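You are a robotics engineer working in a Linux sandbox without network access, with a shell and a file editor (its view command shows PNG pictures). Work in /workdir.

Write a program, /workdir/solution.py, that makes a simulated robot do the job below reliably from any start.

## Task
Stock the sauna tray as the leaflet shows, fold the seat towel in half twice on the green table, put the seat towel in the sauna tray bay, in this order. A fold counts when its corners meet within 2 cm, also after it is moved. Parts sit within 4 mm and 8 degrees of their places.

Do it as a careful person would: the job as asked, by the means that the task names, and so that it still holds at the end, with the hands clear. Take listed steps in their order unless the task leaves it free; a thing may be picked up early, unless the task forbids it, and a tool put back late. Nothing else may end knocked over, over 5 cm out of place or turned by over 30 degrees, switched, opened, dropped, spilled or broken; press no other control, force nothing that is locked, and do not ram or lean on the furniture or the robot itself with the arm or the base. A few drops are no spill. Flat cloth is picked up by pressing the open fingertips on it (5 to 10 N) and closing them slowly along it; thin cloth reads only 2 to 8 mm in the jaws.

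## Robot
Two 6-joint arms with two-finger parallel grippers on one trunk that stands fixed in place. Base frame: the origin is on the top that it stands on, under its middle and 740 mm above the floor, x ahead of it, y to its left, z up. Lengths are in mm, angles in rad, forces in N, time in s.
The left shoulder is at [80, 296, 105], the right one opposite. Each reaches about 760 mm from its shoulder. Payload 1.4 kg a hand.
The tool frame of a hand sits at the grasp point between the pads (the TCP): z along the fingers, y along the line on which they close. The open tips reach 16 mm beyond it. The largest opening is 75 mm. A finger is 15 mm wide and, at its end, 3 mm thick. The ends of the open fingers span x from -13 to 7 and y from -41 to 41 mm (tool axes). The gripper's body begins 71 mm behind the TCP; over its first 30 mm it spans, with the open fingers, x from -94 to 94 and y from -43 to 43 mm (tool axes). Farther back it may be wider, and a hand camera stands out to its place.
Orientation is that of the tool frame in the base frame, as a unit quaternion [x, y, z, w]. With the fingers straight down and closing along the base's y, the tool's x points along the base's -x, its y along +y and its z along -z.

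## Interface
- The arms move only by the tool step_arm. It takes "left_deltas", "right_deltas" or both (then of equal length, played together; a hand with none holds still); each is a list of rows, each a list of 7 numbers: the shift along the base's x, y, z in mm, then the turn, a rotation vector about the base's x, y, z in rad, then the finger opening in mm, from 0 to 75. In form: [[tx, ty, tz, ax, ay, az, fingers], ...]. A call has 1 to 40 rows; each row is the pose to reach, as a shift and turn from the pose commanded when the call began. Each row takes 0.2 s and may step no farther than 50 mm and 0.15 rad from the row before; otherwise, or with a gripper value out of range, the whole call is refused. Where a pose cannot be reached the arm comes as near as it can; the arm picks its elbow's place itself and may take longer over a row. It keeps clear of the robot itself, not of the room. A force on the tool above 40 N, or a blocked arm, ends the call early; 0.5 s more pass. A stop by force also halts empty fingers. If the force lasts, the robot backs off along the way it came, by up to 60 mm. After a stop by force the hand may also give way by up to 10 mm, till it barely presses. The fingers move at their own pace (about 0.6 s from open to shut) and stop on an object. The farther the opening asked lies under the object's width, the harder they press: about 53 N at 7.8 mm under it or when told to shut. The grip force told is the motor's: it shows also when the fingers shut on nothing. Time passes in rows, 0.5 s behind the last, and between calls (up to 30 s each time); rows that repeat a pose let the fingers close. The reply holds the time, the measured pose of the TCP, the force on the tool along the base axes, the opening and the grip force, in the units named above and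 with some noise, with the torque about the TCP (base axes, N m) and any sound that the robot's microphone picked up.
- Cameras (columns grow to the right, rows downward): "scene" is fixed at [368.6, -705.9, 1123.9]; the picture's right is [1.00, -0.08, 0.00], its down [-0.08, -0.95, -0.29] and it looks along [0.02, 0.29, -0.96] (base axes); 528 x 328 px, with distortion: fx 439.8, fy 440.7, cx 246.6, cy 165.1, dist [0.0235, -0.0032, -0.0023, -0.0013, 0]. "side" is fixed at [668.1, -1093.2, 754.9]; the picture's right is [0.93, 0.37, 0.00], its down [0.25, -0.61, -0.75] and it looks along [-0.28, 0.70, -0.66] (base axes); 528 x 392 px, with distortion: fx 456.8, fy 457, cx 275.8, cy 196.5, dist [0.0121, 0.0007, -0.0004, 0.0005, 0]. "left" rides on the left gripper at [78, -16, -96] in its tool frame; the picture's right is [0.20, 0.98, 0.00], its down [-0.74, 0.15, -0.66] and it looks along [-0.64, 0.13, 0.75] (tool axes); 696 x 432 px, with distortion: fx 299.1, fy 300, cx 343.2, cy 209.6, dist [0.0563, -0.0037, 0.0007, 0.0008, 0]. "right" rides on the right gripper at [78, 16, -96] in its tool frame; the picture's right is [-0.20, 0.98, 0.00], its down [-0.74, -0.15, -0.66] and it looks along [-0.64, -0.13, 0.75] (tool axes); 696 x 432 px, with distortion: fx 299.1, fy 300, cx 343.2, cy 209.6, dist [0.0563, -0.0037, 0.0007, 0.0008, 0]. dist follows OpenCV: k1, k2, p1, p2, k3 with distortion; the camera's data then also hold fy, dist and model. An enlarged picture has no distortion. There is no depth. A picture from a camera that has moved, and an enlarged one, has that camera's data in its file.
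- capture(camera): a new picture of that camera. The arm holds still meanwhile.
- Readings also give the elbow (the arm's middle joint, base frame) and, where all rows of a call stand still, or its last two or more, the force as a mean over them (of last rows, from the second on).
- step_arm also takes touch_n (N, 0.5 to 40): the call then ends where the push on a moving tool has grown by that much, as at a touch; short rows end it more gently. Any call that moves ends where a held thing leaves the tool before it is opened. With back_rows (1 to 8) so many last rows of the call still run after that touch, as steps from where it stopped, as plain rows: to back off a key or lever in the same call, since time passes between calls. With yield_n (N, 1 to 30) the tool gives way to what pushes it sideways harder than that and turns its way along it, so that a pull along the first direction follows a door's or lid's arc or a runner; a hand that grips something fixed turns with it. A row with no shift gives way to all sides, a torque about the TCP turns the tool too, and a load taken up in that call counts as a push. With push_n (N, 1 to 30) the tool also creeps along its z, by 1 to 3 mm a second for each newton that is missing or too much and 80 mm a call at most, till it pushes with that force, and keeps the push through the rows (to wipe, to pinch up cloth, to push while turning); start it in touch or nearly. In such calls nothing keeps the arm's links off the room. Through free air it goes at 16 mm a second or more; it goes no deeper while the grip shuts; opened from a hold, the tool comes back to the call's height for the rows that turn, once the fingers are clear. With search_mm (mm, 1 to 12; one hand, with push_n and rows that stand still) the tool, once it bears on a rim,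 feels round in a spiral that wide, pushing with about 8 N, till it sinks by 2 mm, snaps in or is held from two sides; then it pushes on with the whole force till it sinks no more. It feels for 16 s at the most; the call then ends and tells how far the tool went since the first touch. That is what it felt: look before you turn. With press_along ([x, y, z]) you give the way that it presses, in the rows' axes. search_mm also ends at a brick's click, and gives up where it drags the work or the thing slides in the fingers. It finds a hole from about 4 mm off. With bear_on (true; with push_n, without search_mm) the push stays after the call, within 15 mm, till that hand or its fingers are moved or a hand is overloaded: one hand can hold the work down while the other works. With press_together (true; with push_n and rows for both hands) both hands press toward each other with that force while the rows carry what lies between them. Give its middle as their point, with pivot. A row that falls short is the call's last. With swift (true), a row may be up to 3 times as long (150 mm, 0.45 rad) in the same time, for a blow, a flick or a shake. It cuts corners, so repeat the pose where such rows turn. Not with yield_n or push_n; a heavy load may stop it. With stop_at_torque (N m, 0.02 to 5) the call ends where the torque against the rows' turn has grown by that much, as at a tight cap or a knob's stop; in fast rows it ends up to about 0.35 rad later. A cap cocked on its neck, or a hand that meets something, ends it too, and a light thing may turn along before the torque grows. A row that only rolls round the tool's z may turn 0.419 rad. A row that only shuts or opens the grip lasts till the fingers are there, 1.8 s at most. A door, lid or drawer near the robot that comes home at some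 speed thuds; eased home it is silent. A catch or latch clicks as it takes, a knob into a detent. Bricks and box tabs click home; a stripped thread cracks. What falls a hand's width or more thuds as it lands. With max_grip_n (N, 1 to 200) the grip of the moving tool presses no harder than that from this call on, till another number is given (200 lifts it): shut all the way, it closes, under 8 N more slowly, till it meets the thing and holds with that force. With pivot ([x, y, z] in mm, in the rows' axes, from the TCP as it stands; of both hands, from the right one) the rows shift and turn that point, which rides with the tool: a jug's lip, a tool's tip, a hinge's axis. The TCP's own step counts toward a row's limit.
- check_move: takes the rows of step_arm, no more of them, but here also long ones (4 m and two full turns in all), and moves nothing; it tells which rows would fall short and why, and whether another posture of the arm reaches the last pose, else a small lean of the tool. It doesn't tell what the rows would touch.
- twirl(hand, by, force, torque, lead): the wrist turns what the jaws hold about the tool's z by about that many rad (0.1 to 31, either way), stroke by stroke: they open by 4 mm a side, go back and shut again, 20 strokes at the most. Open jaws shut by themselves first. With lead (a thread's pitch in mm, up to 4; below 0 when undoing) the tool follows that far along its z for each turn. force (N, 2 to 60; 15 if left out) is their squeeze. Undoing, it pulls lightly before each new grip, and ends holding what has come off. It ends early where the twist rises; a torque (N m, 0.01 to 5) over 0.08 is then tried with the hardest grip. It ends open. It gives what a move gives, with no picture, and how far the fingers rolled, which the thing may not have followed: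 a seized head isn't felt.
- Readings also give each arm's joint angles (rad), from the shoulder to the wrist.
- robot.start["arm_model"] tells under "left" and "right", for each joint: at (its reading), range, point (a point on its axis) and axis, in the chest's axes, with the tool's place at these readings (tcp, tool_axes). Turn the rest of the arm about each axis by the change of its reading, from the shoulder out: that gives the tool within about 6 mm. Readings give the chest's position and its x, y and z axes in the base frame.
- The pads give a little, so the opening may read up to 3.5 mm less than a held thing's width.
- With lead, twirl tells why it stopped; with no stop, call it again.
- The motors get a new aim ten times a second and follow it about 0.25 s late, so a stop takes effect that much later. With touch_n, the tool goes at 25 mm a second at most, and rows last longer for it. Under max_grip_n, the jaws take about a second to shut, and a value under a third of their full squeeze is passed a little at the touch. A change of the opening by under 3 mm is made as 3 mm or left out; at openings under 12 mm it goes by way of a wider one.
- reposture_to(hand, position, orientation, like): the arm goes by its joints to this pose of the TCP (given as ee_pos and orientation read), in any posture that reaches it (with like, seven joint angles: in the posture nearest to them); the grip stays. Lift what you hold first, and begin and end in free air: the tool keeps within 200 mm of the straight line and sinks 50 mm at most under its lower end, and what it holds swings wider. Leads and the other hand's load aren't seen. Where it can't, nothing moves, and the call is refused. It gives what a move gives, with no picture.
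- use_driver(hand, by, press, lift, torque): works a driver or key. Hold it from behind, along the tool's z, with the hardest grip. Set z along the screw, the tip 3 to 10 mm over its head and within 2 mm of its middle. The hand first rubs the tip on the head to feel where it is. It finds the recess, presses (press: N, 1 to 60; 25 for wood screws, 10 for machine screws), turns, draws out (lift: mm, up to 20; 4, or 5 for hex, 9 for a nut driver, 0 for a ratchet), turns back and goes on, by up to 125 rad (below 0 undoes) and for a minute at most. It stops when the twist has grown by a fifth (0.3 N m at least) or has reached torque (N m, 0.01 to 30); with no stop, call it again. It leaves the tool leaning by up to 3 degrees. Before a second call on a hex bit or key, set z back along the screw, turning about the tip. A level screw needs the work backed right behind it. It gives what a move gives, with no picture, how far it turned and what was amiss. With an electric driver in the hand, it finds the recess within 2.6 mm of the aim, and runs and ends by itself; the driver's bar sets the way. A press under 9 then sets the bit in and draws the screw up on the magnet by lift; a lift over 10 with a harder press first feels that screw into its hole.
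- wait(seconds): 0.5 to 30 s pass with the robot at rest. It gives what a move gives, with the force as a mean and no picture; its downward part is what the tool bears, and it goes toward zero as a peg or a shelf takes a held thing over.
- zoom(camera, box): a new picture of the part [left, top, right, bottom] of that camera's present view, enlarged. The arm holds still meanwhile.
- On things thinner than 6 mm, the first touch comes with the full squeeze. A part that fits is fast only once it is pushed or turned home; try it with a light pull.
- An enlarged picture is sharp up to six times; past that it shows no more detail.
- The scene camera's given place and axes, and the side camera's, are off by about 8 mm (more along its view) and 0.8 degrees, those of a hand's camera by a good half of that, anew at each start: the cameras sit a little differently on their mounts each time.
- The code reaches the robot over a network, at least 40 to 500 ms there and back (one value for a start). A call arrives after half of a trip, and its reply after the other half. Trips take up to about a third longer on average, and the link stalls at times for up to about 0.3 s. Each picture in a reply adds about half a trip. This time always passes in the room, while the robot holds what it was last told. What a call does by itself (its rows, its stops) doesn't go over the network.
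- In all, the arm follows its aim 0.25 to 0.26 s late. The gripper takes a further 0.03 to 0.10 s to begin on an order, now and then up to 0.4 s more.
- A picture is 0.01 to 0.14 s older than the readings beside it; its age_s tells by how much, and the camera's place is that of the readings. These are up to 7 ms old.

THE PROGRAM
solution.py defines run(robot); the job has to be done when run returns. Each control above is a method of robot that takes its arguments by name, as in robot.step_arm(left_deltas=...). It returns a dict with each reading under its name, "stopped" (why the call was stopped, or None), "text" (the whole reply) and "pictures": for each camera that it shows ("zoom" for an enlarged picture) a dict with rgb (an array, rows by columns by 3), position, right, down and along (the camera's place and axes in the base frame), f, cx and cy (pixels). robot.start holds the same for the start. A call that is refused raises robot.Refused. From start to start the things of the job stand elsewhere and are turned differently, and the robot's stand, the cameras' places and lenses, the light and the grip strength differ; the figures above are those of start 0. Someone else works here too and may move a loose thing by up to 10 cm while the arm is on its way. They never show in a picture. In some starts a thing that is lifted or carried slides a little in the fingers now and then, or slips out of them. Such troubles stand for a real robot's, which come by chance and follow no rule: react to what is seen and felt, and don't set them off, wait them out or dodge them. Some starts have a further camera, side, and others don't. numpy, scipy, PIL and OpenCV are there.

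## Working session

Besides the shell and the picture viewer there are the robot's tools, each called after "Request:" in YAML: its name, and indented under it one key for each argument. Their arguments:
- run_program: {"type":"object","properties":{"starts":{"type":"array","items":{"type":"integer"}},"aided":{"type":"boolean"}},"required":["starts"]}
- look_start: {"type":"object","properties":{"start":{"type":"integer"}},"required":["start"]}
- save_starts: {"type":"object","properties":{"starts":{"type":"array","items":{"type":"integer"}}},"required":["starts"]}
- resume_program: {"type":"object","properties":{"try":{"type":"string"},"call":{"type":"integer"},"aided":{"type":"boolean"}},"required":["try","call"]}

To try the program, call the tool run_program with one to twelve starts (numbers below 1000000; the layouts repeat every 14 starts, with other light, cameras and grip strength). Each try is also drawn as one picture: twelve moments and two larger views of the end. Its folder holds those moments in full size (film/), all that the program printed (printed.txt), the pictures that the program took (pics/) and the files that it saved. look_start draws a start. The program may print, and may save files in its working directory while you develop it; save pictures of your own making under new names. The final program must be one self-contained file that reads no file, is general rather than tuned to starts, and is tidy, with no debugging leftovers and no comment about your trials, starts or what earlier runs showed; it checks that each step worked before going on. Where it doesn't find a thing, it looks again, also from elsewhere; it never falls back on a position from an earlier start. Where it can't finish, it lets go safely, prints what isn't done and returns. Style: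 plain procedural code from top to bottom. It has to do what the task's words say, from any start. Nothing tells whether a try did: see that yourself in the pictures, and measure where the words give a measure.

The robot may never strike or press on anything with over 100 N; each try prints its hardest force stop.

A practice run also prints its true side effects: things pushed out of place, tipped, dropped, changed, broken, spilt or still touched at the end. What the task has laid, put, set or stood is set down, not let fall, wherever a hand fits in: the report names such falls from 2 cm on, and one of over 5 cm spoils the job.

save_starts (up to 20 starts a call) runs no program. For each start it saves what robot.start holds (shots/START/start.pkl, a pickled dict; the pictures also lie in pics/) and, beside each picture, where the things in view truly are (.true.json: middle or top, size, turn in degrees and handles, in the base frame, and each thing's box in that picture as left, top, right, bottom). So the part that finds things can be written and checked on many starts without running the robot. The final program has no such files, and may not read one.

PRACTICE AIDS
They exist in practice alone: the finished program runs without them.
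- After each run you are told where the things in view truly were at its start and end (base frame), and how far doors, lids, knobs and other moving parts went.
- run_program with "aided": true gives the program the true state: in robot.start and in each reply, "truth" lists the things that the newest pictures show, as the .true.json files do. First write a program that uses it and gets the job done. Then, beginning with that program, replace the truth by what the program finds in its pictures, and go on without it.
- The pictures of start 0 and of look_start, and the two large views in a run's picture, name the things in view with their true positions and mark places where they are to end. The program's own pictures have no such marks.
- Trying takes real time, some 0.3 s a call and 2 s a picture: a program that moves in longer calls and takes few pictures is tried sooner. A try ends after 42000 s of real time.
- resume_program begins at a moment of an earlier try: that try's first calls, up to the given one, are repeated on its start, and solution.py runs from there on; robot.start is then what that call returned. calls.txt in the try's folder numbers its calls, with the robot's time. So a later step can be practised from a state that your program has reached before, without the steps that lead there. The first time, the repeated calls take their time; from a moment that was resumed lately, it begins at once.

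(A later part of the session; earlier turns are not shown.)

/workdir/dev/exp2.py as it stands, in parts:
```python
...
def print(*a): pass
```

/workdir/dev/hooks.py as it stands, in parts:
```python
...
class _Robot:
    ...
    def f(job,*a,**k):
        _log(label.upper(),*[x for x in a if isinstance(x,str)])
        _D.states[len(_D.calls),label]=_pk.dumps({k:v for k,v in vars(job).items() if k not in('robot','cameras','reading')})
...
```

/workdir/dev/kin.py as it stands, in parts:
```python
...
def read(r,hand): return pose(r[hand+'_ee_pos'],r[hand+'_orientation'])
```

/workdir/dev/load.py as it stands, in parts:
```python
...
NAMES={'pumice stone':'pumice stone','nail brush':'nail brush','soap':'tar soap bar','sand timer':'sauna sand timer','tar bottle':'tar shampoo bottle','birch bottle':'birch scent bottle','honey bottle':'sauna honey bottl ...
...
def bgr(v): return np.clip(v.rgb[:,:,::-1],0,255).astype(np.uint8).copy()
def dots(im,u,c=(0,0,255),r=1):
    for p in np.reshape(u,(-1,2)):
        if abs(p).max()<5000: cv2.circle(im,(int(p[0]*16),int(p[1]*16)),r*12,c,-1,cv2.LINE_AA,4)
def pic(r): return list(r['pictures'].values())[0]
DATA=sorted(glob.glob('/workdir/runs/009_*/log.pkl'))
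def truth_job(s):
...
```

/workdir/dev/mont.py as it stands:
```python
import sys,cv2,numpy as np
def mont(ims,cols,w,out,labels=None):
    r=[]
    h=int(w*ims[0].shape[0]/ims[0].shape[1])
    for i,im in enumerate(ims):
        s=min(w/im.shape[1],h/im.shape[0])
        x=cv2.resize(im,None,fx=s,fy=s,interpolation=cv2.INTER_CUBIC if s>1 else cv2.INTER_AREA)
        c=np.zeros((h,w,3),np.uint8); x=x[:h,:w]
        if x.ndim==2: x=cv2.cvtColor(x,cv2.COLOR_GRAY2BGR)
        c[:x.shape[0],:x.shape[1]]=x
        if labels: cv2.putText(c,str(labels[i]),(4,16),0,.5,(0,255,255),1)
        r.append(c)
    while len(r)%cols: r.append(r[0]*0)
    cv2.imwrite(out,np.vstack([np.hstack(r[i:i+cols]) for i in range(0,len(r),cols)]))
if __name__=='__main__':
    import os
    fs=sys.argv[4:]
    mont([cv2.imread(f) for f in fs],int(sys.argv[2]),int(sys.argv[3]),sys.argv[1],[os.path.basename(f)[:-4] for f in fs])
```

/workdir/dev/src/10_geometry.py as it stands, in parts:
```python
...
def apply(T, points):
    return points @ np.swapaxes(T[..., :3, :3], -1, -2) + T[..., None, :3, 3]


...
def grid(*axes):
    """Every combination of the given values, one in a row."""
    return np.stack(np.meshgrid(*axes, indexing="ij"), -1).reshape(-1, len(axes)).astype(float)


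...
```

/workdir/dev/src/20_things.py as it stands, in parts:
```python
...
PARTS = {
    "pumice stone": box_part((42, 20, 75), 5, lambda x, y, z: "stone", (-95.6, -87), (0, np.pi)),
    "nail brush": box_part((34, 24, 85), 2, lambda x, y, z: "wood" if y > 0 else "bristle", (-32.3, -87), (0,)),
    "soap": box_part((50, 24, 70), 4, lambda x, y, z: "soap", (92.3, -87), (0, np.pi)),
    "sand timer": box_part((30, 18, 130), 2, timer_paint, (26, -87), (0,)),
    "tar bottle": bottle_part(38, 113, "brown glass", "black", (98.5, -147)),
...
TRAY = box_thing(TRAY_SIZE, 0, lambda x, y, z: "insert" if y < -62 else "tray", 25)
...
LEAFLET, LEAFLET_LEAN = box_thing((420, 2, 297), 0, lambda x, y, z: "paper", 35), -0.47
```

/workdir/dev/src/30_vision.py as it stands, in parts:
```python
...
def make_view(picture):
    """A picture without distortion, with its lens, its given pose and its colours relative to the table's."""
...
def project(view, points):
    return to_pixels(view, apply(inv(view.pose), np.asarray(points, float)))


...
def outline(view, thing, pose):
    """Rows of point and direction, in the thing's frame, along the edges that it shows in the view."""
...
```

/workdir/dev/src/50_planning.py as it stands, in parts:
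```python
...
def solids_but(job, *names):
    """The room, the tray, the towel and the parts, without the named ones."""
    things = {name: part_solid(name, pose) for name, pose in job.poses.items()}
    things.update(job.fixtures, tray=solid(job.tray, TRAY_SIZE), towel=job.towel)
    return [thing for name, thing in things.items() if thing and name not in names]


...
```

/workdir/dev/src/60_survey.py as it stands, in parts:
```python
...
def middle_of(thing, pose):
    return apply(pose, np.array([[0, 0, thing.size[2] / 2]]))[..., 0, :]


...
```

Request:
run_program:
  starts: [0,1,4,8]
  aided: true

```text
start 0: the program ran to its end; ended at 81 s after 80 calls; force stops 0; side effects: none; picture: runs/010_start0/film.png
truly, at the start (base frame, mm): tar shampoo bottle middle [446.0, -172.0, 57.0], turned 150.0 degrees; lotion bottle middle [362.0, -381.0, 52.0], turned -80.0 degrees; birch scent bottle middle [277.0, -473.0, 49.0], turned 8.0 degrees; sauna honey bottle middle [161.0, -324.0, 40.0], turned -136.0 degrees; tar soap bar middle [194.0, -393.0, 35.0], turned -39.0 degrees; sauna sand timer middle [464.0, -266.0, 9.0], turned -49.0 degrees; nail brush middle [276.0, -357.0, 43.0], turned 11.0 degrees; pumice stone middle [342.0, -276.0, 38.0], turned -110.0 degrees; seat towel middle [214.0, -137.0, 21.0], its own corners [[191.0, -116.0, 3.0], [102.0, -80.0, 6.0], [129.0, -212.0, 8.0], [345.0, -72.0, 3.0]], 27% lying open; green table top [375.0, -191.0, 0.0], turned -45.0 degrees; sauna tray bay top [541.0, -463.0, 5.0], turned -45.0 degrees; sauna tray middle [502.0, -502.0, 15.0], turned -45.0 degrees
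truly, at the end (base frame, mm): tar shampoo bottle middle [446.0, -172.0, 57.0], turned 150.0 degrees; lotion bottle middle [362.0, -381.0, 52.0], turned -80.0 degrees; birch scent bottle middle [277.0, -473.0, 49.0], turned 8.0 degrees; sauna honey bottle middle [161.0, -324.0, 40.0], turned -136.0 degrees; tar soap bar middle [194.0, -393.0, 35.0], turned -39.0 degrees; sauna sand timer middle [464.0, -266.0, 9.0], turned -49.0 degrees; nail brush middle [276.0, -357.0, 43.0], turned 11.0 degrees; pumice stone middle [342.0, -276.0, 38.0], turned -110.0 degrees; seat towel middle [214.0, -137.0, 21.0], its own corners [[191.0, -116.0, 3.0], [102.0, -80.0, 6.0], [129.0, -212.0, 8.0], [345.0, -72.0, 3.0]], 27% lying open; green table top [375.0, -191.0, 0.0], turned -45.0 degrees; sauna tray bay top [541.0, -463.0, 5.0], turned -45.0 degrees
k
    look_over(job, name)
    ~~~~~~~~~^^^^^^^^^^^
  File "solution.py", line 1374, in g
    r=f(*a,**k)
  File "solution.py", line 1189, in look_over
    postures = viewpoints(job, "right", middle_of(PARTS[name], job.poses[name]), 230, 300)
  File "solution.py", line 724, in viewpoints
    raise Trouble(f"the {hand} camera can't get a view")
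<run_path>.Trouble: the right camera can't get a view

80 t63 END cpu 28 []

start 1: the program ran to its end; ended at 25 s after 31 calls; force stops 0; side effects: none; picture: runs/010_start1/film.png
truly, at the start (base frame, mm): tar shampoo bottle middle [466.0, -176.0, 57.0], turned 115.0 degrees; lotion bottle middle [417.0, -241.0, 52.0], turned -8.0 degrees; birch scent bottle middle [280.0, -426.0, 49.0], turned 175.0 degrees; sauna honey bottle middle [140.0, -359.0, 40.0], turned -57.0 degrees; tar soap bar middle [357.0, -401.0, 35.0], turned -115.0 degrees; sauna sand timer middle [437.0, -313.0, 9.0], turned -37.0 degrees; nail brush middle [351.0, -314.0, 43.0], turned 159.0 degrees; pumice stone middle [233.0, -380.0, 38.0], turned -74.0 degrees; seat towel middle [233.0, -166.0, 21.0], its own corners [[197.0, -155.0, 3.0], [108.0, -168.0, 4.0], [208.0, -282.0, 5.0], [326.0, -29.0, 3.0]], 29% lying open; green table top [375.0, -191.0, 0.0], turned -45.0 degrees; sauna tray bay top [541.0, -463.0, 5.0], turned -45.0 degrees; sauna tray middle [502.0, -502.0, 15.0], turned -45.0 degrees
truly, at the end (base frame, mm): tar shampoo bottle middle [466.0, -176.0, 57.0], turned 115.0 degrees; lotion bottle middle [417.0, -241.0, 52.0], turned -8.0 degrees; birch scent bottle middle [280.0, -426.0, 49.0], turned 175.0 degrees; sauna honey bottle middle [140.0, -359.0, 40.0], turned -57.0 degrees; tar soap bar middle [357.0, -401.0, 35.0], turned -115.0 degrees; sauna sand timer middle [437.0, -313.0, 9.0], turned -37.0 degrees; nail brush middle [351.0, -314.0, 43.0], turned 159.0 degrees; pumice stone middle [233.0, -380.0, 38.0], turned -74.0 degrees; seat towel middle [233.0, -166.0, 21.0], its own corners [[197.0, -155.0, 3.0], [108.0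, -168.0, 4.0], [208.0, -282.0, 5.0], [326.0, -29.0, 3.0]], 29% lying open; green table top [375.0, -191.0, 0.0], turned -45.0 degrees; sauna tray bay top [541.0, -463.0, 5.0], turned -45.0 degrees
~~~~~~~~^^^^^^^^^^^^^^^^^^^^^^^^^^^^^^^^^^^^^^^^^
  File "solution.py", line 1374, in g
    r=f(*a,**k)
  File "solution.py", line 948, in calibrate
    postures = viewpoints(job, hand, apply(job.tray, np.array([[0, -50, 30]]))[0], near, far)
  File "solution.py", line 724, in viewpoints
    raise Trouble(f"the {hand} camera can't get a view")
<run_path>.Trouble: the right camera can't get a view

31 t7 END cpu 17 []

start 4: the program ran to its end; ended at 101 s after 78 calls; force stops 0; side effects: none; picture: runs/010_start4/film.png
truly, at the start (base frame, mm): tar shampoo bottle middle [276.0, -354.0, 57.0], turned 41.0 degrees; lotion bottle middle [181.0, -398.0, 52.0], turned 44.0 degrees; birch scent bottle middle [251.0, -510.0, 49.0], turned -149.0 degrees; sauna honey bottle middle [205.0, -336.0, 40.0], turned -26.0 degrees; tar soap bar middle [345.0, -394.0, 35.0], turned 67.0 degrees; sauna sand timer middle [434.0, -319.0, 9.0], turned -55.0 degrees; nail brush middle [361.0, -245.0, 43.0], turned -32.0 degrees; pumice stone middle [414.0, -196.0, 38.0], turned -63.0 degrees; seat towel middle [245.0, -123.0, 20.0], its own corners [[211.0, -122.0, 3.0], [119.0, -150.0, 8.0], [253.0, -246.0, 3.0], [328.0, 33.0, 3.0]], 31% lying open; green table top [375.0, -191.0, 0.0], turned -45.0 degrees; sauna tray bay top [541.0, -463.0, 5.0], turned -45.0 degrees; sauna tray middle [502.0, -502.0, 15.0], turned -45.0 degrees; leaflet middle [789.0, -281.0, 133.0], turned -49.0 degrees
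truly, at the end (base frame, mm): tar shampoo bottle middle [276.0, -354.0, 57.0], turned 41.0 degrees; lotion bottle middle [181.0, -398.0, 52.0], turned 44.0 degrees; birch scent bottle middle [251.0, -510.0, 49.0], turned -149.0 degrees; sauna honey bottle middle [205.0, -336.0, 40.0], turned -26.0 degrees; tar soap bar middle [345.0, -394.0, 35.0], turned 67.0 degrees; sauna sand timer middle [434.0, -319.0, 9.0], turned -55.0 degrees; nail brush middle [361.0, -245.0, 43.0], turned -32.0 degrees; pumice stone middle [414.0, -196.0, 38.0], turned -63.0 degrees; seat towel middle [245.0, -123.0, 20.0], its own corners [[211.0, -122.0, 3.0], [119.0, -150.0, 8.0], [253.0, -246.0, 3.0], [328.0, 33.0, 3.0]], 31% lying open; sauna tray bay top [541.0, -463.0, 5.0], turned -45.0 degrees
ne 976, in survey
    note_towel(job, view)
    ~~~~~~~~~~^^^^^^^^^^^
  File "solution.py", line 924, in note_towel
    points = unproject(view, np.argwhere(towel_mask(job, view))[:, ::-1], 20)
                                         ~~~~~~~~~~^^^^^^^^^^^
  File "solution.py", line 917, in towel_mask
    raise Trouble("the towel is not to be seen")
<run_path>.Trouble: the towel is not to be seen

78 t79 END cpu 34 []

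start 8: the program ran to its end; ended at 29 s after 40 calls; force stops 0; side effects: none; picture: runs/010_start8/film.png
truly, at the start (base frame, mm): tar shampoo bottle middle [317.0, -431.0, 57.0], turned 14.0 degrees; lotion bottle middle [381.0, -381.0, 52.0], turned -130.0 degrees; birch scent bottle middle [232.0, -488.0, 49.0], turned -176.0 degrees; sauna honey bottle middle [282.0, -367.0, 40.0], turned -59.0 degrees; tar soap bar middle [173.0, -437.0, 35.0], turned 120.0 degrees; sauna sand timer middle [458.0, -277.0, 9.0], turned -51.0 degrees; nail brush middle [403.0, -198.0, 43.0], turned -158.0 degrees; pumice stone middle [154.0, -278.0, 38.0], turned 53.0 degrees; seat towel middle [223.0, -124.0, 20.0], its own corners [[189.0, -124.0, 3.0], [96.0, -152.0, 8.0], [230.0, -249.0, 3.0], [311.0, 32.0, 3.0]], 31% lying open; green table top [375.0, -191.0, 0.0], turned -45.0 degrees; sauna tray bay top [541.0, -463.0, 5.0], turned -45.0 degrees; sauna tray middle [502.0, -502.0, 15.0], turned -45.0 degrees; leaflet middle [717.0, -275.0, 133.0], turned -43.0 degrees
truly, at the end (base frame, mm): tar shampoo bottle middle [317.0, -431.0, 57.0], turned 14.0 degrees; lotion bottle middle [381.0, -381.0, 52.0], turned -130.0 degrees; birch scent bottle middle [232.0, -488.0, 49.0], turned -176.0 degrees; sauna honey bottle middle [282.0, -367.0, 40.0], turned -59.0 degrees; tar soap bar middle [173.0, -437.0, 35.0], turned 120.0 degrees; sauna sand timer middle [458.0, -277.0, 9.0], turned -51.0 degrees; nail brush middle [403.0, -198.0, 43.0], turned -158.0 degrees; pumice stone middle [154.0, -278.0, 38.0], turned 53.0 degrees; seat towel middle [223.0, -124.0, 20.0], its own corners [[189.0, -124.0, 3.0], [96.0, -152.0, 8.0], [230.0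, -249.0, 3.0], [311.0, 32.0, 3.0]], 31% lying open; green table top [375.0, -191.0, 0.0], turned -45.0 degrees; sauna tray bay top [541.0, -463.0, 5.0], turned -45.0 degrees
~~~~~~~~^^^^^^^^^^^^^^^^^^^^^^^^^^^^^^^^^^^^^^^^^
  File "solution.py", line 1374, in g
    r=f(*a,**k)
  File "solution.py", line 948, in calibrate
    postures = viewpoints(job, hand, apply(job.tray, np.array([[0, -50, 30]]))[0], near, far)
  File "solution.py", line 724, in viewpoints
    raise Trouble(f"the {hand} camera can't get a view")
<run_path>.Trouble: the right camera can't get a view

40 t9 END cpu 18 []
```

```bash
cd /workdir && cat >> dev/load.py <<'EOF'
class Replay:
    """Gives the recorded replies of a try in order."""
    class Refused(Exception): pass
    def __init__(s,folder,at=0):
        s.folder='/workdir/runs/'+folder; s.rec=pickle.load(open(s.folder+'/rec.pkl','rb')); s.start=s.rec['start']; s.i=at
        s.files={int(f.split('/')[-1].split('_')[0]):f for f in glob.glob(s.folder+'/pics/*.png')}
        mine=[i+1 for i,c in enumerate(s.rec['calls']) if c[2]['pictures']]
        s.file=dict(zip(mine,[s.files[k] for k in sorted(s.files) if k>0][-len(mine):]))
        s.looks={e[1]:e for e in s.rec['events'] if e[0]=='look'}
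    def reply(s,n):
        r=dict(s.rec['calls'][n-1][2]); r['pictures']={c:dict(p,rgb=cv2.imread(s.file[n])[:,:,::-1]) for c,p in r['pictures'].items()}
        return r
    def __getattr__(s,name):
        def call(**kw):
            s.i+=1
            if s.i>len(s.rec['calls']) or s.rec['calls'][s.i-1][0]!=name: raise EOFError((s.i,name))
            return s.reply(s.i)
        return call
    def view(s,n):
        v=make_view(pic(s.reply(n))); e=s.looks[n]; v.pose=e[3]; v.scale=e[4]; v.call=n; v.camera=e[2]
        v.hidden=np.unpackbits(e[5])[:v.hidden.size].reshape(v.hidden.shape); return v
    def truth(s,n): return {t['name']:t for t in s.rec['calls'][n-1][2].get('truth') or []}
    def job(s,n):
        """The job as last saved at or before call n, with the readings of call n."""
        key=[k for k in s.rec['states'] if k[0]<=n][-1]
        job=SimpleNamespace(**pickle.loads(s.rec['states'][key])); job.robot=s; s.i=n
        job.reading=([s.start]+[c[2] for c in s.rec['calls'][:n] if 'left_ee_pos' in c[2]])[-1]
        job.cameras={c:make_view(pic(s.reply(i+1))) for i,c in enumerate(('scene','left','right'))}
        return job
    def overlay(s,n):
        v=s.view(n); im=bgr(v)
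        for e in s.rec['events']:
            if e[0]=='locate' and e[1]==n:
                th={'tray':TRAY,'leaflet':LEAFLET,**PARTS}[e[2]]
                dots(im,project(v,apply(e[3],outline(v,th,e[3])[::3,:3])),(255,255,0))
                dots(im,project(v,apply(e[5].pose,outline(v,th,e[5].pose)[:,:3])),(0,0,255))
            if e[0]=='tray' and e[1]==n: dots(im,project(v,apply(e[2],TRAY.edges[:,:3])),(0,255,0))
        cv2.drawContours(im,cv2.findContours(v.hidden,cv2.RETR_LIST,cv2.CHAIN_APPROX_NONE)[0],-1,(255,0,255),1)
        return im
def draw_solids(im,v,job):
    for t in solids_but(job):
        P=project(v,apply(inv(t.inverse),grid([-1,1],[-1,1],[-1,1])*np.minimum(t.half,[900,900,3000])))
        if t.half[2]>500: P=project(v,apply(inv(t.inverse),grid([-1,1],[-1,1],[0,1])*[min(t.half[0],600),t.half[1],100]-[0,0,inv(t.inverse)[2,3]]))
        cv2.polylines(im,[cv2.convexHull(np.int32(np.clip(P,-3000,3000)))],True,(0,255,255),1)
    cv2.polylines(im,[np.int32(project(v,np.c_[job.table,np.zeros(len(job.table))]))],True,(255,128,0),1)
    return im
EOF
cat > dev/ov.py <<'EOF'
# ov.py run cols width n n n ...
exec(open('/workdir/dev/load.py').read())
R=Replay(sys.argv[1]);ns=list(map(int,sys.argv[4:]))
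mont([R.overlay(n) for n in ns],int(sys.argv[2]),int(sys.argv[3]),'/workdir/tmp/m.png',ns)
EOF
cat > dev/t17.py <<'EOF'
exec(open('/workdir/dev/load.py').read())
ims=[]
for s in (0,1,4,8):
    R=Replay(f'010_start{s}');n=len(R.rec['calls']);job=R.job(n)
    k=[k for k,e in R.looks.items() if e[2]=='scene' and R.rec['calls'][k-1][0]=='capture'][-1]
    v=R.view(k);ims.append(draw_solids(R.overlay(k),v,job))
mont(ims,2,700,'tmp/m.png')
EOF
python dev/t17.py; grep -v "  step\|  locate" runs/010_start0/log.txt | head -30; grep "locate" runs/010_start0/log.txt | tail -52 | cut -c1-130
```

```text
5 t7 SURVEY
8 t7 FIND_PARTS
32 t7 CALIBRATE right
34 t31  fit right 1 1 -0.2 0.1 0.2 2.1 0.2 2.1 | -0.5 0.8 0.3 0.3 -0.3 -2.6 tray 518.5 -496.2
36 t35  fit right 2 2 -0.1 0.1 0.2 2.1 -0.3 2.2 | -0.2 1.0 1.6 -4.3 0.2 -4.1 tray 514.8 -499.4
38 t38  fit right 3 3 0.2 0.4 0.0 0.9 -0.1 3.3 | -0.0 1.4 1.6 -4.5 -0.1 -3.7 tray 512.2 -504.9
42 t44  fit right 4 4 0.2 0.2 0.4 1.3 0.4 2.9 | 0.4 1.2 -1.5 -4.3 3.3 -12.6 tray 505.7 -502.9
44 t46  fit right 5 5 0.2 0.4 0.2 1.3 0.6 2.8 | 0.5 1.3 -0.3 -4.4 2.2 -12.3 tray 505.2 -503.0
46 t51  fit right 6 6 0.2 0.4 0.2 1.2 0.5 2.9 | 0.4 1.3 -0.3 -4.0 2.7 -11.7 tray 505.8 -503.2
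48 t53  fit right 7 7 0.2 0.3 0.4 1.2 0.4 2.9 | 0.4 1.2 -0.7 -3.8 3.5 -12.0 tray 506.0 -502.7
50 t56  fit right 8 8 0.2 0.3 0.1 1.4 0.5 2.9 | 0.4 1.2 -0.3 -3.4 3.3 -12.1 tray 505.7 -502.4
52 t63 SURVEY
55 t63 FIND_PARTS
80 t63 STOCK pumice stone
80 t63 LOOK_OVER pumice stone
80 t63 CRASH Traceback (most recent call last):
  File "solution.py", line 1405, in run
    try: _run(_Robot(robot))
         ~~~~^^^^^^^^^^^^^^^
  File "solution.py", line 1342, in run
    stock(job, name)
    ~~~~~^^^^^^^^^^^
  File "solution.py", line 1374, in g
    r=f(*a,**k)
  File "solution.py", line 1317, in stock
    look_over(job, name)
    ~~~~~~~~~^^^^^^^^^^^
  File "solution.py", line 1374, in g
    r=f(*a,**k)
  File "solution.py", line 1189, in look_over
55 t63   locate 55 scene leaflet col 0.73 share 0.53 moved -8.6 19.6 11.6 | -0.5 0.7 -1.5 
55 t63   locate 55 scene leaflet col 0.74 share 0.38 moved -13.4 32.7 16.7 | -0.0 5.7 -10.1 
55 t63   locate 55 scene leaflet col 0.70 share 0.32 moved -4.2 -20.1 -10.2 | 0.1 3.6 -6.9 
55 t63   locate 55 scene leaflet col 0.74 share 0.52 moved 37.2 -9.7 -3.3 | -0.4 -6.1 11.8 
69 t63   locate 69 scene tar bottle col 0.60 share 0.77 moved 0.0 -1.2 -0.2 | 0.4 -0.1 -1.4 err 4.0 0.4 -0.7
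69 t63   locate 69 scene tar bottle col 0.35 share 0.28 moved 11.4 0.1 1.5 | 0.0 -7.4 0.0 err 3.9 -1.0 -38.0
69 t63   locate 69 scene tar bottle col 0.60 share 0.76 moved 4.0 10.6 0.2 | 0.4 -0.1 -1.3 err 3.9 0.2 -0.3
69 t63   locate 69 scene tar bottle col 0.33 share 0.24 moved -0.4 -0.1 -3.0 | 0.0 3.0 -0.0 err 0.7 -0.3 -38.2
70 t63   locate 70 scene birch bottle col 0.59 share 0.76 moved -0.9 0.3 0.0 | 0.1 -0.0 2.3 err 4.1 -0.8 0.0
70 t63   locate 70 scene birch bottle col 0.21 share 0.08 moved -4.0 -0.0 -0.1 | -0.0 3.1 0.0 err -1.6 -13.2 -34.5
70 t63   locate 70 scene birch bottle col 0.16 share 0.11 moved -10.9 -0.1 -2.8 | 0.0 10.8 0.0 err -6.3 -17.0 -34.6
70 t63   locate 70 scene birch bottle col 0.18 share 0.12 moved -3.7 0.1 3.4 | -0.0 4.3 0.0 err 8.1 -13.9 -34.4
71 t63   locate 71 scene honey bottle col 0.56 share 0.67 moved -1.2 0.9 -0.2 | 0.4 0.2 0.4 err 3.9 -1.3 -0.2
71 t63   locate 71 scene honey bottle col 0.57 share 0.66 moved -13.2 -3.1 -0.1 | 0.4 0.2 -1.4 err 3.9 -1.3 -0.1
71 t63   locate 71 scene honey bottle col 0.31 share 0.22 moved -10.8 0.1 3.5 | 0.0 10.8 -0.0 err 7.5 -10.5 -19.4
71 t63   locate 71 scene honey bottle col 0.32 share 0.17 moved -0.7 0.0 -0.4 | 0.0 -0.2 0.0 err -3.0 5.1 -19.5
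72 t63   locate 72 scene honey bottle col 0.38 share 0.15 moved -2.6 -0.0 -0.5 | 0.0 3.7 0.0 err 141.3 145.5 -19.5
72 t63   locate 72 scene honey bottle col 0.37 share 0.22 moved 4.3 0.1 2.2 | -0.0 -3.5 0.0 err 142.6 147.6 -19.4
72 t63   locate 72 scene honey bottle col 0.35 share 0.21 moved -1.3 -0.1 -1.2 | -0.0 3.5 0.0 err 147.8 144.7 -19.6
72 t63   locate 72 scene honey bottle col 0.23 share 0.27 moved -2.5 -1.8 -0.0 | 0.1 0.1 -3.4 err 142.6 144.2 -0.0
73 t63   locate 73 scene honey bottle col 0.48 share 0.42 moved -2.4 3.2 0.1 | 0.3 0.3 -1.3 err 2.8 0.9 0.1
73 t63   locate 73 scene honey bottle col 0.58 share 0.52 moved -13.7 -2.0 -0.2 | 0.8 0.5 2.8 err 3.6 -0.5 -0.2
73 t63   locate 73 scene honey bottle col 0.30 share 0.20 moved 2.3 0.1 2.6 | 0.0 0.9 0.0 err 1.5 -12.2 -19.4
73 t63   locate 73 scene honey bottle col 0.27 share 0.11 moved -12.9 -0.2 -1.4 | -0.0 11.2 0.0 err -0.8 -7.2 -19.7
74 t63   locate 74 scene honey bottle col 0.38 share 0.14 moved -2.6 -0.0 -1.1 | 0.0 3.7 0.0 err 141.6 145.0 -19.5
74 t63   locate 74 scene honey bottle col 0.37 share 0.20 moved 4.3 0.1 2.1 | -0.0 -4.0 -0.0 err 143.1 147.6 -19.4
74 t63   locate 74 scene honey bottle col 0.36 share 0.17 moved -0.3 -0.1 -1.3 | -0.0 2.8 -0.0 err 147.4 144.7 -19.6
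74 t63   locate 74 scene honey bottle col 0.23 share 0.26 moved -2.6 -1.8 -0.1 | 0.1 -0.1 -2.9 err 142.4 144.2 -0.1
75 t63   locate 75 scene lotion bottle col 0.64 share 0.84 moved -0.5 0.9 0.1 | 0.2 0.0 -3.0 err 3.5 -0.3 -0.4
75 t63   locate 75 scene lotion bottle col 0.32 share 0.19 moved 1.8 -0.0 -3.0 | 0.0 -2.1 -0.0 err 12.9 -15.9 -35.1
75 t63   locate 75 scene lotion bottle col 0.64 share 0.83 moved 3.5 -11.0 -0.2 | 0.2 0.0 -3.0 err 3.5 -0.2 -0.7
75 t63   locate 75 scene lotion bottle col 0.62 share 0.84 moved 3.5 12.8 0.3 | 0.2 0.0 3.1 err 3.5 -0.4 -0.2
76 t63   locate 76 scene pumice stone col 0.73 share 0.42 moved -1.4 0.9 -0.1 | 0.1 -0.2 -3.4 err 2.8 -3.3 -0.6
76 t63   locate 76 scene pumice stone col 0.68 share 0.50 moved -6.1 -2.0 -0.4 | 0.1 -0.6 -13.2 err 2.0 -0.5 -0.9
76 t63   locate 76 scene pumice stone col 0.74 share 0.46 moved 6.2 1.3 -0.0 | 0.2 -0.2 -15.8 err 2.8 -4.0 -0.5
76 t63   locate 76 scene pumice stone col 0.69 share 0.35 moved -1.8 -2.3 -0.2 | 0.1 -0.3 -14.1 err 2.8 -3.3 -0.7
77 t63   locate 77 scene pumice stone col 0.69 share 0.75 moved 1.4 1.1 -0.3 | 0.2 -0.7 -3.8 err 3.2 -0.8 -0.9
77 t63   locate 77 scene pumice stone col 0.71 share 0.55 moved -6.2 -2.7 -0.5 | 0.2 -0.6 -16.4 err 2.8 -0.6 -1.0
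77 t63   locate 77 scene pumice stone col 0.73 share 0.45 moved 6.9 1.2 0.1 | 0.0 -0.3 -18.5 err 2.8 -3.3 -0.4
77 t63   locate 77 scene pumice stone col 0.66 share 0.36 moved 1.3 0.9 -0.0 | 0.2 -0.3 -13.0 err 2.9 -1.1 -0.5
78 t63   locate 78 scene nail brush col 0.48 share 0.85 moved -2.7 -0.2 0.0 | 0.2 -0.0 -4.8 err 3.4 -2.0 -0.5
78 t63   locate 78 scene nail brush col 0.32 share 0.50 moved 1.1 -0.5 -0.0 | 0.1 0.0 -2.7 err 9.8 -6.3 -0.5
78 t63   locate 78 scene nail brush col 0.40 share 0.43 moved -0.1 1.5 0.0 | 0.5 -0.0 0.7 err 9.0 -5.4 -0.5
78 t63   locate 78 scene nail brush col 0.48 share 0.86 moved 0.6 3.3 0.1 | 0.2 0.0 25.0 err 3.4 -2.1 -0.4
79 t63   locate 79 scene soap col 0.85 share 0.79 moved 0.4 -0.2 -0.4 | -0.4 -0.5 5.6 err 3.9 -0.9 -0.4
79 t63   locate 79 scene soap col 0.85 share 0.79 moved -1.0 5.3 -0.4 | -0.4 -0.5 20.5 err 3.9 -0.9 -0.4
79 t63   locate 79 scene soap col 0.85 share 0.79 moved 1.8 5.1 -0.4 | -0.5 -0.5 -9.4 err 3.9 -0.9 -0.4
79 t63   locate 79 scene soap col 0.73 share 0.33 moved 0.0 0.8 0.8 | 2.4 0.0 -0.3 err -2.9 7.0 -10.0
80 t63   locate 80 scene sand timer col 0.78 share 0.73 moved -3.3 0.4 1.2 | -0.2 3.9 0.3 err 3.5 -0.1 -0.6
80 t63   locate 80 scene sand timer col 0.53 share 0.24 moved 0.1 6.7 -0.7 | 6.7 0.0 0.0 err -2.1 6.6 5.9
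80 t63   locate 80 scene sand timer col 0.78 share 0.72 moved 13.3 0.4 2.5 | -0.2 -11.1 0.3 err 3.5 -0.1 -0.6
80 t63   locate 80 scene sand timer col 0.47 share 0.73 moved 3.3 -0.4 1.2 | 0.2 -3.9 0.3 err 3.5 -0.1 -0.7
```

View /workdir/tmp/m.png

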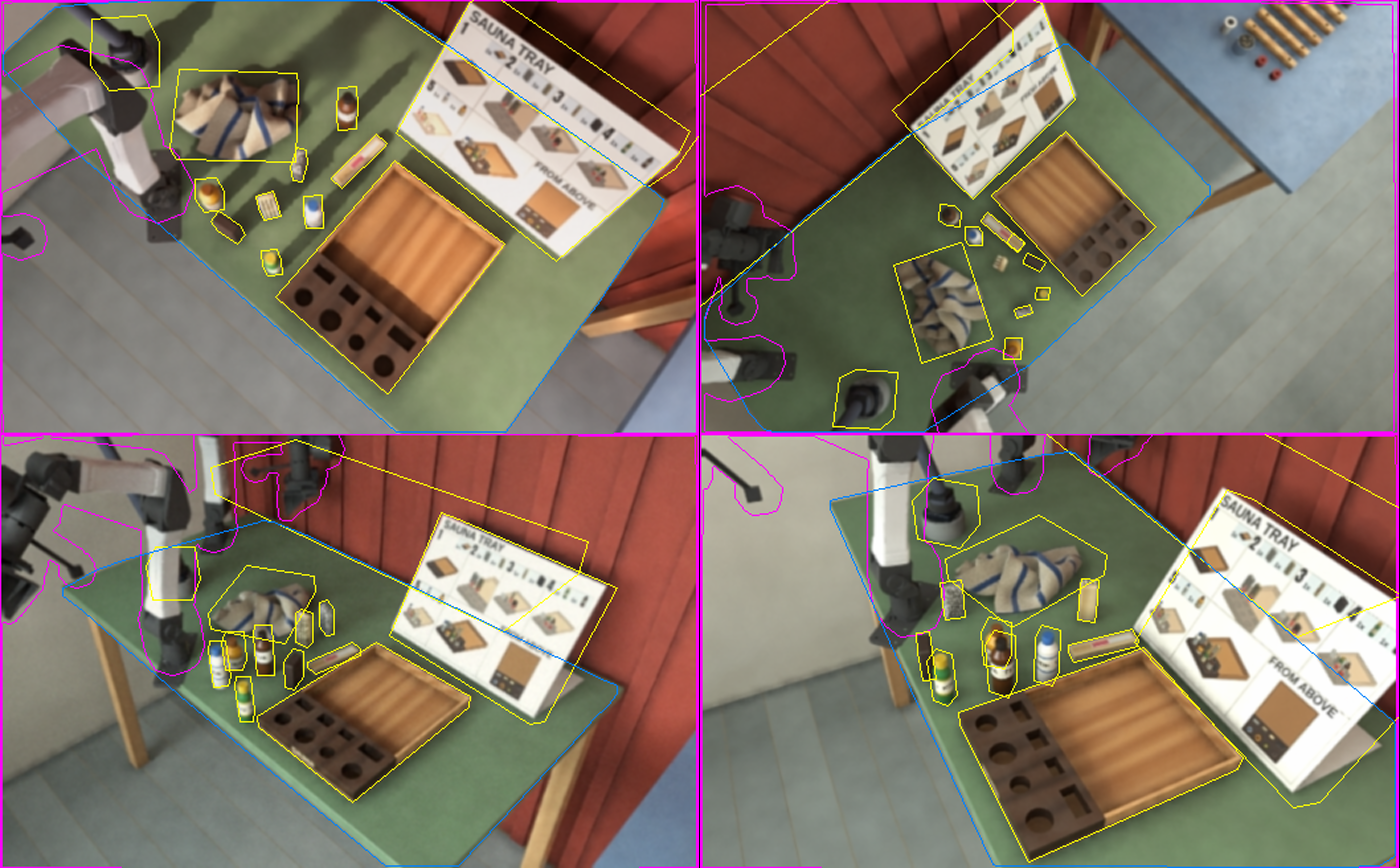

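```bash
cd /workdir && cat > dev/t17.py <<'EOF'
exec(open('/workdir/dev/load.py').read())
for s in (1,4,8):
    R=Replay(f'010_start{s}');n=len(R.rec['calls']);job=R.job(n)
    T={}
    for k in range(1,n+1): T.update(R.truth(k))
    print(s,{name[:5]:((middle_of(PARTS[name],job.poses[name])-T[NAMES[name]]['centre']).round().tolist() if name in job.poses else None) for name in PARTS})
EOF
python dev/t17.py; grep "nail brush col" runs/010_start1/log.txt | cut -c1-150;  grep "honey.* col" runs/010_start8/log.txt | cut -c1-150 | sort -k10 | tail -4; grep "fit\|right tray" runs/010_start4/log.txt; python dev/ov.py 010_start4 4 400 $(grep "right tray" runs/010_start4/log.txt | awk '{print $4}')
```

```text
1 {'pumic': [-5.0, 6.0, -1.0], 'nail ': [52.0, -30.0, -1.0], 'soap': [-4.0, 6.0, -0.0], 'sand ': [-4.0, 7.0, -0.0], 'tar b': [-3.0, 7.0, -1.0], 'birch': [-4.0, 6.0, -0.0], 'honey': [-5.0, 6.0, -0.0], 'lotio': [-4.0, 6.0, -0.0]}
4 {'pumic': [5.0, 3.0, -2.0], 'nail ': [5.0, -1.0, -1.0], 'soap': [4.0, 1.0, -1.0], 'sand ': [4.0, 0.0, -1.0], 'tar b': [4.0, 3.0, -2.0], 'birch': [3.0, 2.0, -1.0], 'honey': [4.0, 2.0, -1.0], 'lotio': [3.0, 3.0, -2.0]}
8 {'pumic': [-12.0, 4.0, -1.0], 'nail ': [-10.0, 6.0, -0.0], 'soap': [-10.0, 4.0, -1.0], 'sand ': [-11.0, 7.0, -1.0], 'tar b': [-11.0, 6.0, -2.0], 'birch': [-10.0, 5.0, -1.0], 'honey': [-10.0, 4.0, -1.0], 'lotio': [-10.0, 6.0, -2.0]}
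26 t7   locate 26 scene nail brush col 0.44 share 0.57 moved -0.3 3.1 -0.1 | -0.7 -0.3 9.2 err 52.0 -29.9 -0.7
26 t7   locate 26 scene nail brush col 0.48 share 0.18 moved 0.3 -1.6 -0.0 | -0.0 0.1 -3.8 err 56.4 -31.3 -0.5
26 t7   locate 26 scene nail brush col 0.43 share 0.56 moved 0.7 0.9 0.1 | -0.3 -0.1 22.6 err 51.1 -29.2 -0.4
26 t7   locate 26 scene nail brush col 0.45 share 0.19 moved 1.6 -0.2 -0.0 | 0.0 -0.1 -5.5 err 46.8 -29.5 -0.5
27 t7   locate 27 scene nail brush col 0.46 share 0.30 moved -0.6 3.6 0.1 | 0.4 -0.0 5.7 err -131.5 56.9 -0.4
27 t7   locate 27 scene nail brush col 0.42 share 0.15 moved -1.9 -0.2 0.1 | 0.1 -0.1 -0.8 err -132.8 61.9 -0.4
27 t7   locate 27 scene nail brush col 0.42 share 0.28 moved -0.2 0.1 -0.1 | 0.0 -0.6 1.8 err -132.3 72.0 -0.6
27 t7   locate 27 scene nail brush col 0.41 share 0.25 moved -1.7 2.6 0.0 | 0.1 0.3 -5.0 err -134.1 59.3 -0.5
28 t7   locate 28 scene nail brush col 0.50 share 0.20 moved 2.2 -0.0 3.7 | 0.0 -3.5 0.0 err -51.8 245.8 -31.0
28 t7   locate 28 scene nail brush col 0.50 share 0.20 moved 3.1 -0.0 -3.5 | -0.0 -3.6 0.0 err -51.8 245.8 -31.0
28 t7   locate 28 scene nail brush col 0.38 share 0.29 moved 0.9 3.6 -0.1 | 0.3 0.3 0.3 err -36.2 248.5 -0.6
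28 t7   locate 28 scene nail brush col 0.37 share 0.24 moved -1.7 1.2 -0.2 | -0.1 -0.5 -3.8 err -33.1 253.6 -0.7
29 t7   locate 29 scene nail brush col 0.42 share 0.25 moved 2.7 0.7 -0.0 | 0.1 -0.6 -7.2 err -27.4 167.9 -0.5
29 t7   locate 29 scene nail brush col 0.44 share 0.16 moved 1.4 -1.8 -0.0 | -0.2 -0.3 -8.4 err -30.6 165.3 -0.5
29 t7   locate 29 scene nail brush col 0.39 share 0.29 moved -0.3 3.1 -0.1 | -0.5 0.1 3.7 err -26.4 165.7 -0.6
29 t7   locate 29 scene nail brush col 0.39 share 0.48 moved 0.3 4.0 -0.0 | 0.2 0.2 -8.5 err -25.4 162.6 -0.5
29 t9   locate 29 scene honey bottle col 0.32 share 0.37 moved -4.4 -0.1 2.5 | 0.0 6.3 -0.0 err -158.2 84.5 -19.6
29 t9   locate 29 scene honey bottle col 0.32 share 0.43 moved 2.8 0.1 1.8 | -0.0 -4.1 0.0 err -169.7 100.6 -19.4
31 t9   locate 31 scene honey bottle col 0.39 share 0.74 moved 14.2 6.3 -0.0 | -0.1 -0.1 1.6 err -9.8 3.4 -0.0
31 t9   locate 31 scene honey bottle col 0.39 share 0.75 moved 9.9 -4.8 -0.7 | -0.0 -0.0 2.1 err -10.2 4.2 -0.7
34 t38   locate 34 right tray col 0.65 share 0.66 moved 15.6 -20.5 4.0 | -2.0 -2.3 0.3 err -0.6 -25.0 4.0
34 t38  fit right 1 1 0.0 0.1 0.2 2.2 -0.5 0.6 | -0.2 0.7 -1.0 -0.5 -1.2 -0.5 tray 508.2 -512.7
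36 t41   locate 36 right tray col 0.73 share 0.79 moved -1.0 6.8 -1.5 | 0.8 -0.5 -0.4 err 10.2 -5.3 -1.5
36 t41  fit right 2 2 -0.2 -0.0 0.3 3.1 -0.4 -0.6 | 0.0 0.3 1.2 -3.5 -1.1 -5.9 tray 504.6 -507.2
38 t45   locate 38 right tray col 0.67 share 0.71 moved -0.0 0.0 0.8 | 0.3 0.1 -0.4 err 2.5 -5.3 0.8
38 t45  fit right 3 3 -0.2 0.1 0.4 3.1 -0.4 -0.7 | 0.0 0.3 0.9 -3.0 -1.2 -6.5 tray 504.5 -506.9
40 t48   locate 40 right tray col 0.61 share 0.68 moved -0.1 -0.1 0.3 | 0.0 0.0 -0.1 err 2.4 -4.9 0.3
40 t48  fit right 4 4 -0.2 0.1 0.4 3.1 -0.4 -0.7 | 0.0 0.3 0.8 -2.9 -1.1 -6.5 tray 504.5 -506.9
42 t52   locate 42 right tray col 0.63 share 0.69 moved -1.3 -2.0 -1.6 | -0.0 0.2 -0.0 err 0.2 -5.4 -1.6
42 t52  fit right 5 5 -0.2 0.2 0.1 3.3 -0.3 -0.7 | 0.1 0.4 0.8 -3.4 -0.8 -6.2 tray 503.9 -507.6
44 t57   locate 44 right tray col 0.45 share 0.68 moved -2.9 2.7 0.4 | 0.1 0.2 -0.3 err 1.8 -1.7 0.4
44 t57  fit right 6 6 -0.2 0.1 0.1 3.4 -0.3 -0.7 | 0.0 0.4 1.3 -3.0 -0.9 -5.5 tray 504.6 -507.3
46 t60   locate 46 right tray col 0.32 share 0.65 moved 0.0 0.4 -0.3 | -0.1 0.1 -0.3 err 3.0 -5.0 -0.3
46 t60  fit right 7 7 -0.2 0.1 0.0 3.4 -0.3 -0.7 | 0.0 0.4 1.2 -3.0 -0.7 -5.4 tray 504.7 -507.3
49 t68   locate 49 right tray col 0.66 share 0.80 moved 0.2 -1.0 -0.4 | 0.0 0.1 0.0 err 2.1 -6.2 -0.4
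49 t68  fit right 8 8 -0.2 0.0 0.1 3.5 -0.2 -0.7 | 0.0 0.4 1.2 -3.0 -0.4 -5.2 tray 504.7 -507.6
51 t71   locate 51 right tray col 0.73 share 0.70 moved -0.6 0.3 1.0 | 0.2 0.2 0.4 err 2.5 -5.0 1.0
51 t71  fit right 9 9 -0.2 -0.0 0.2 3.4 -0.2 -0.8 | 0.0 0.4 0.8 -2.9 0.1 -5.3 tray 504.7 -507.5
```

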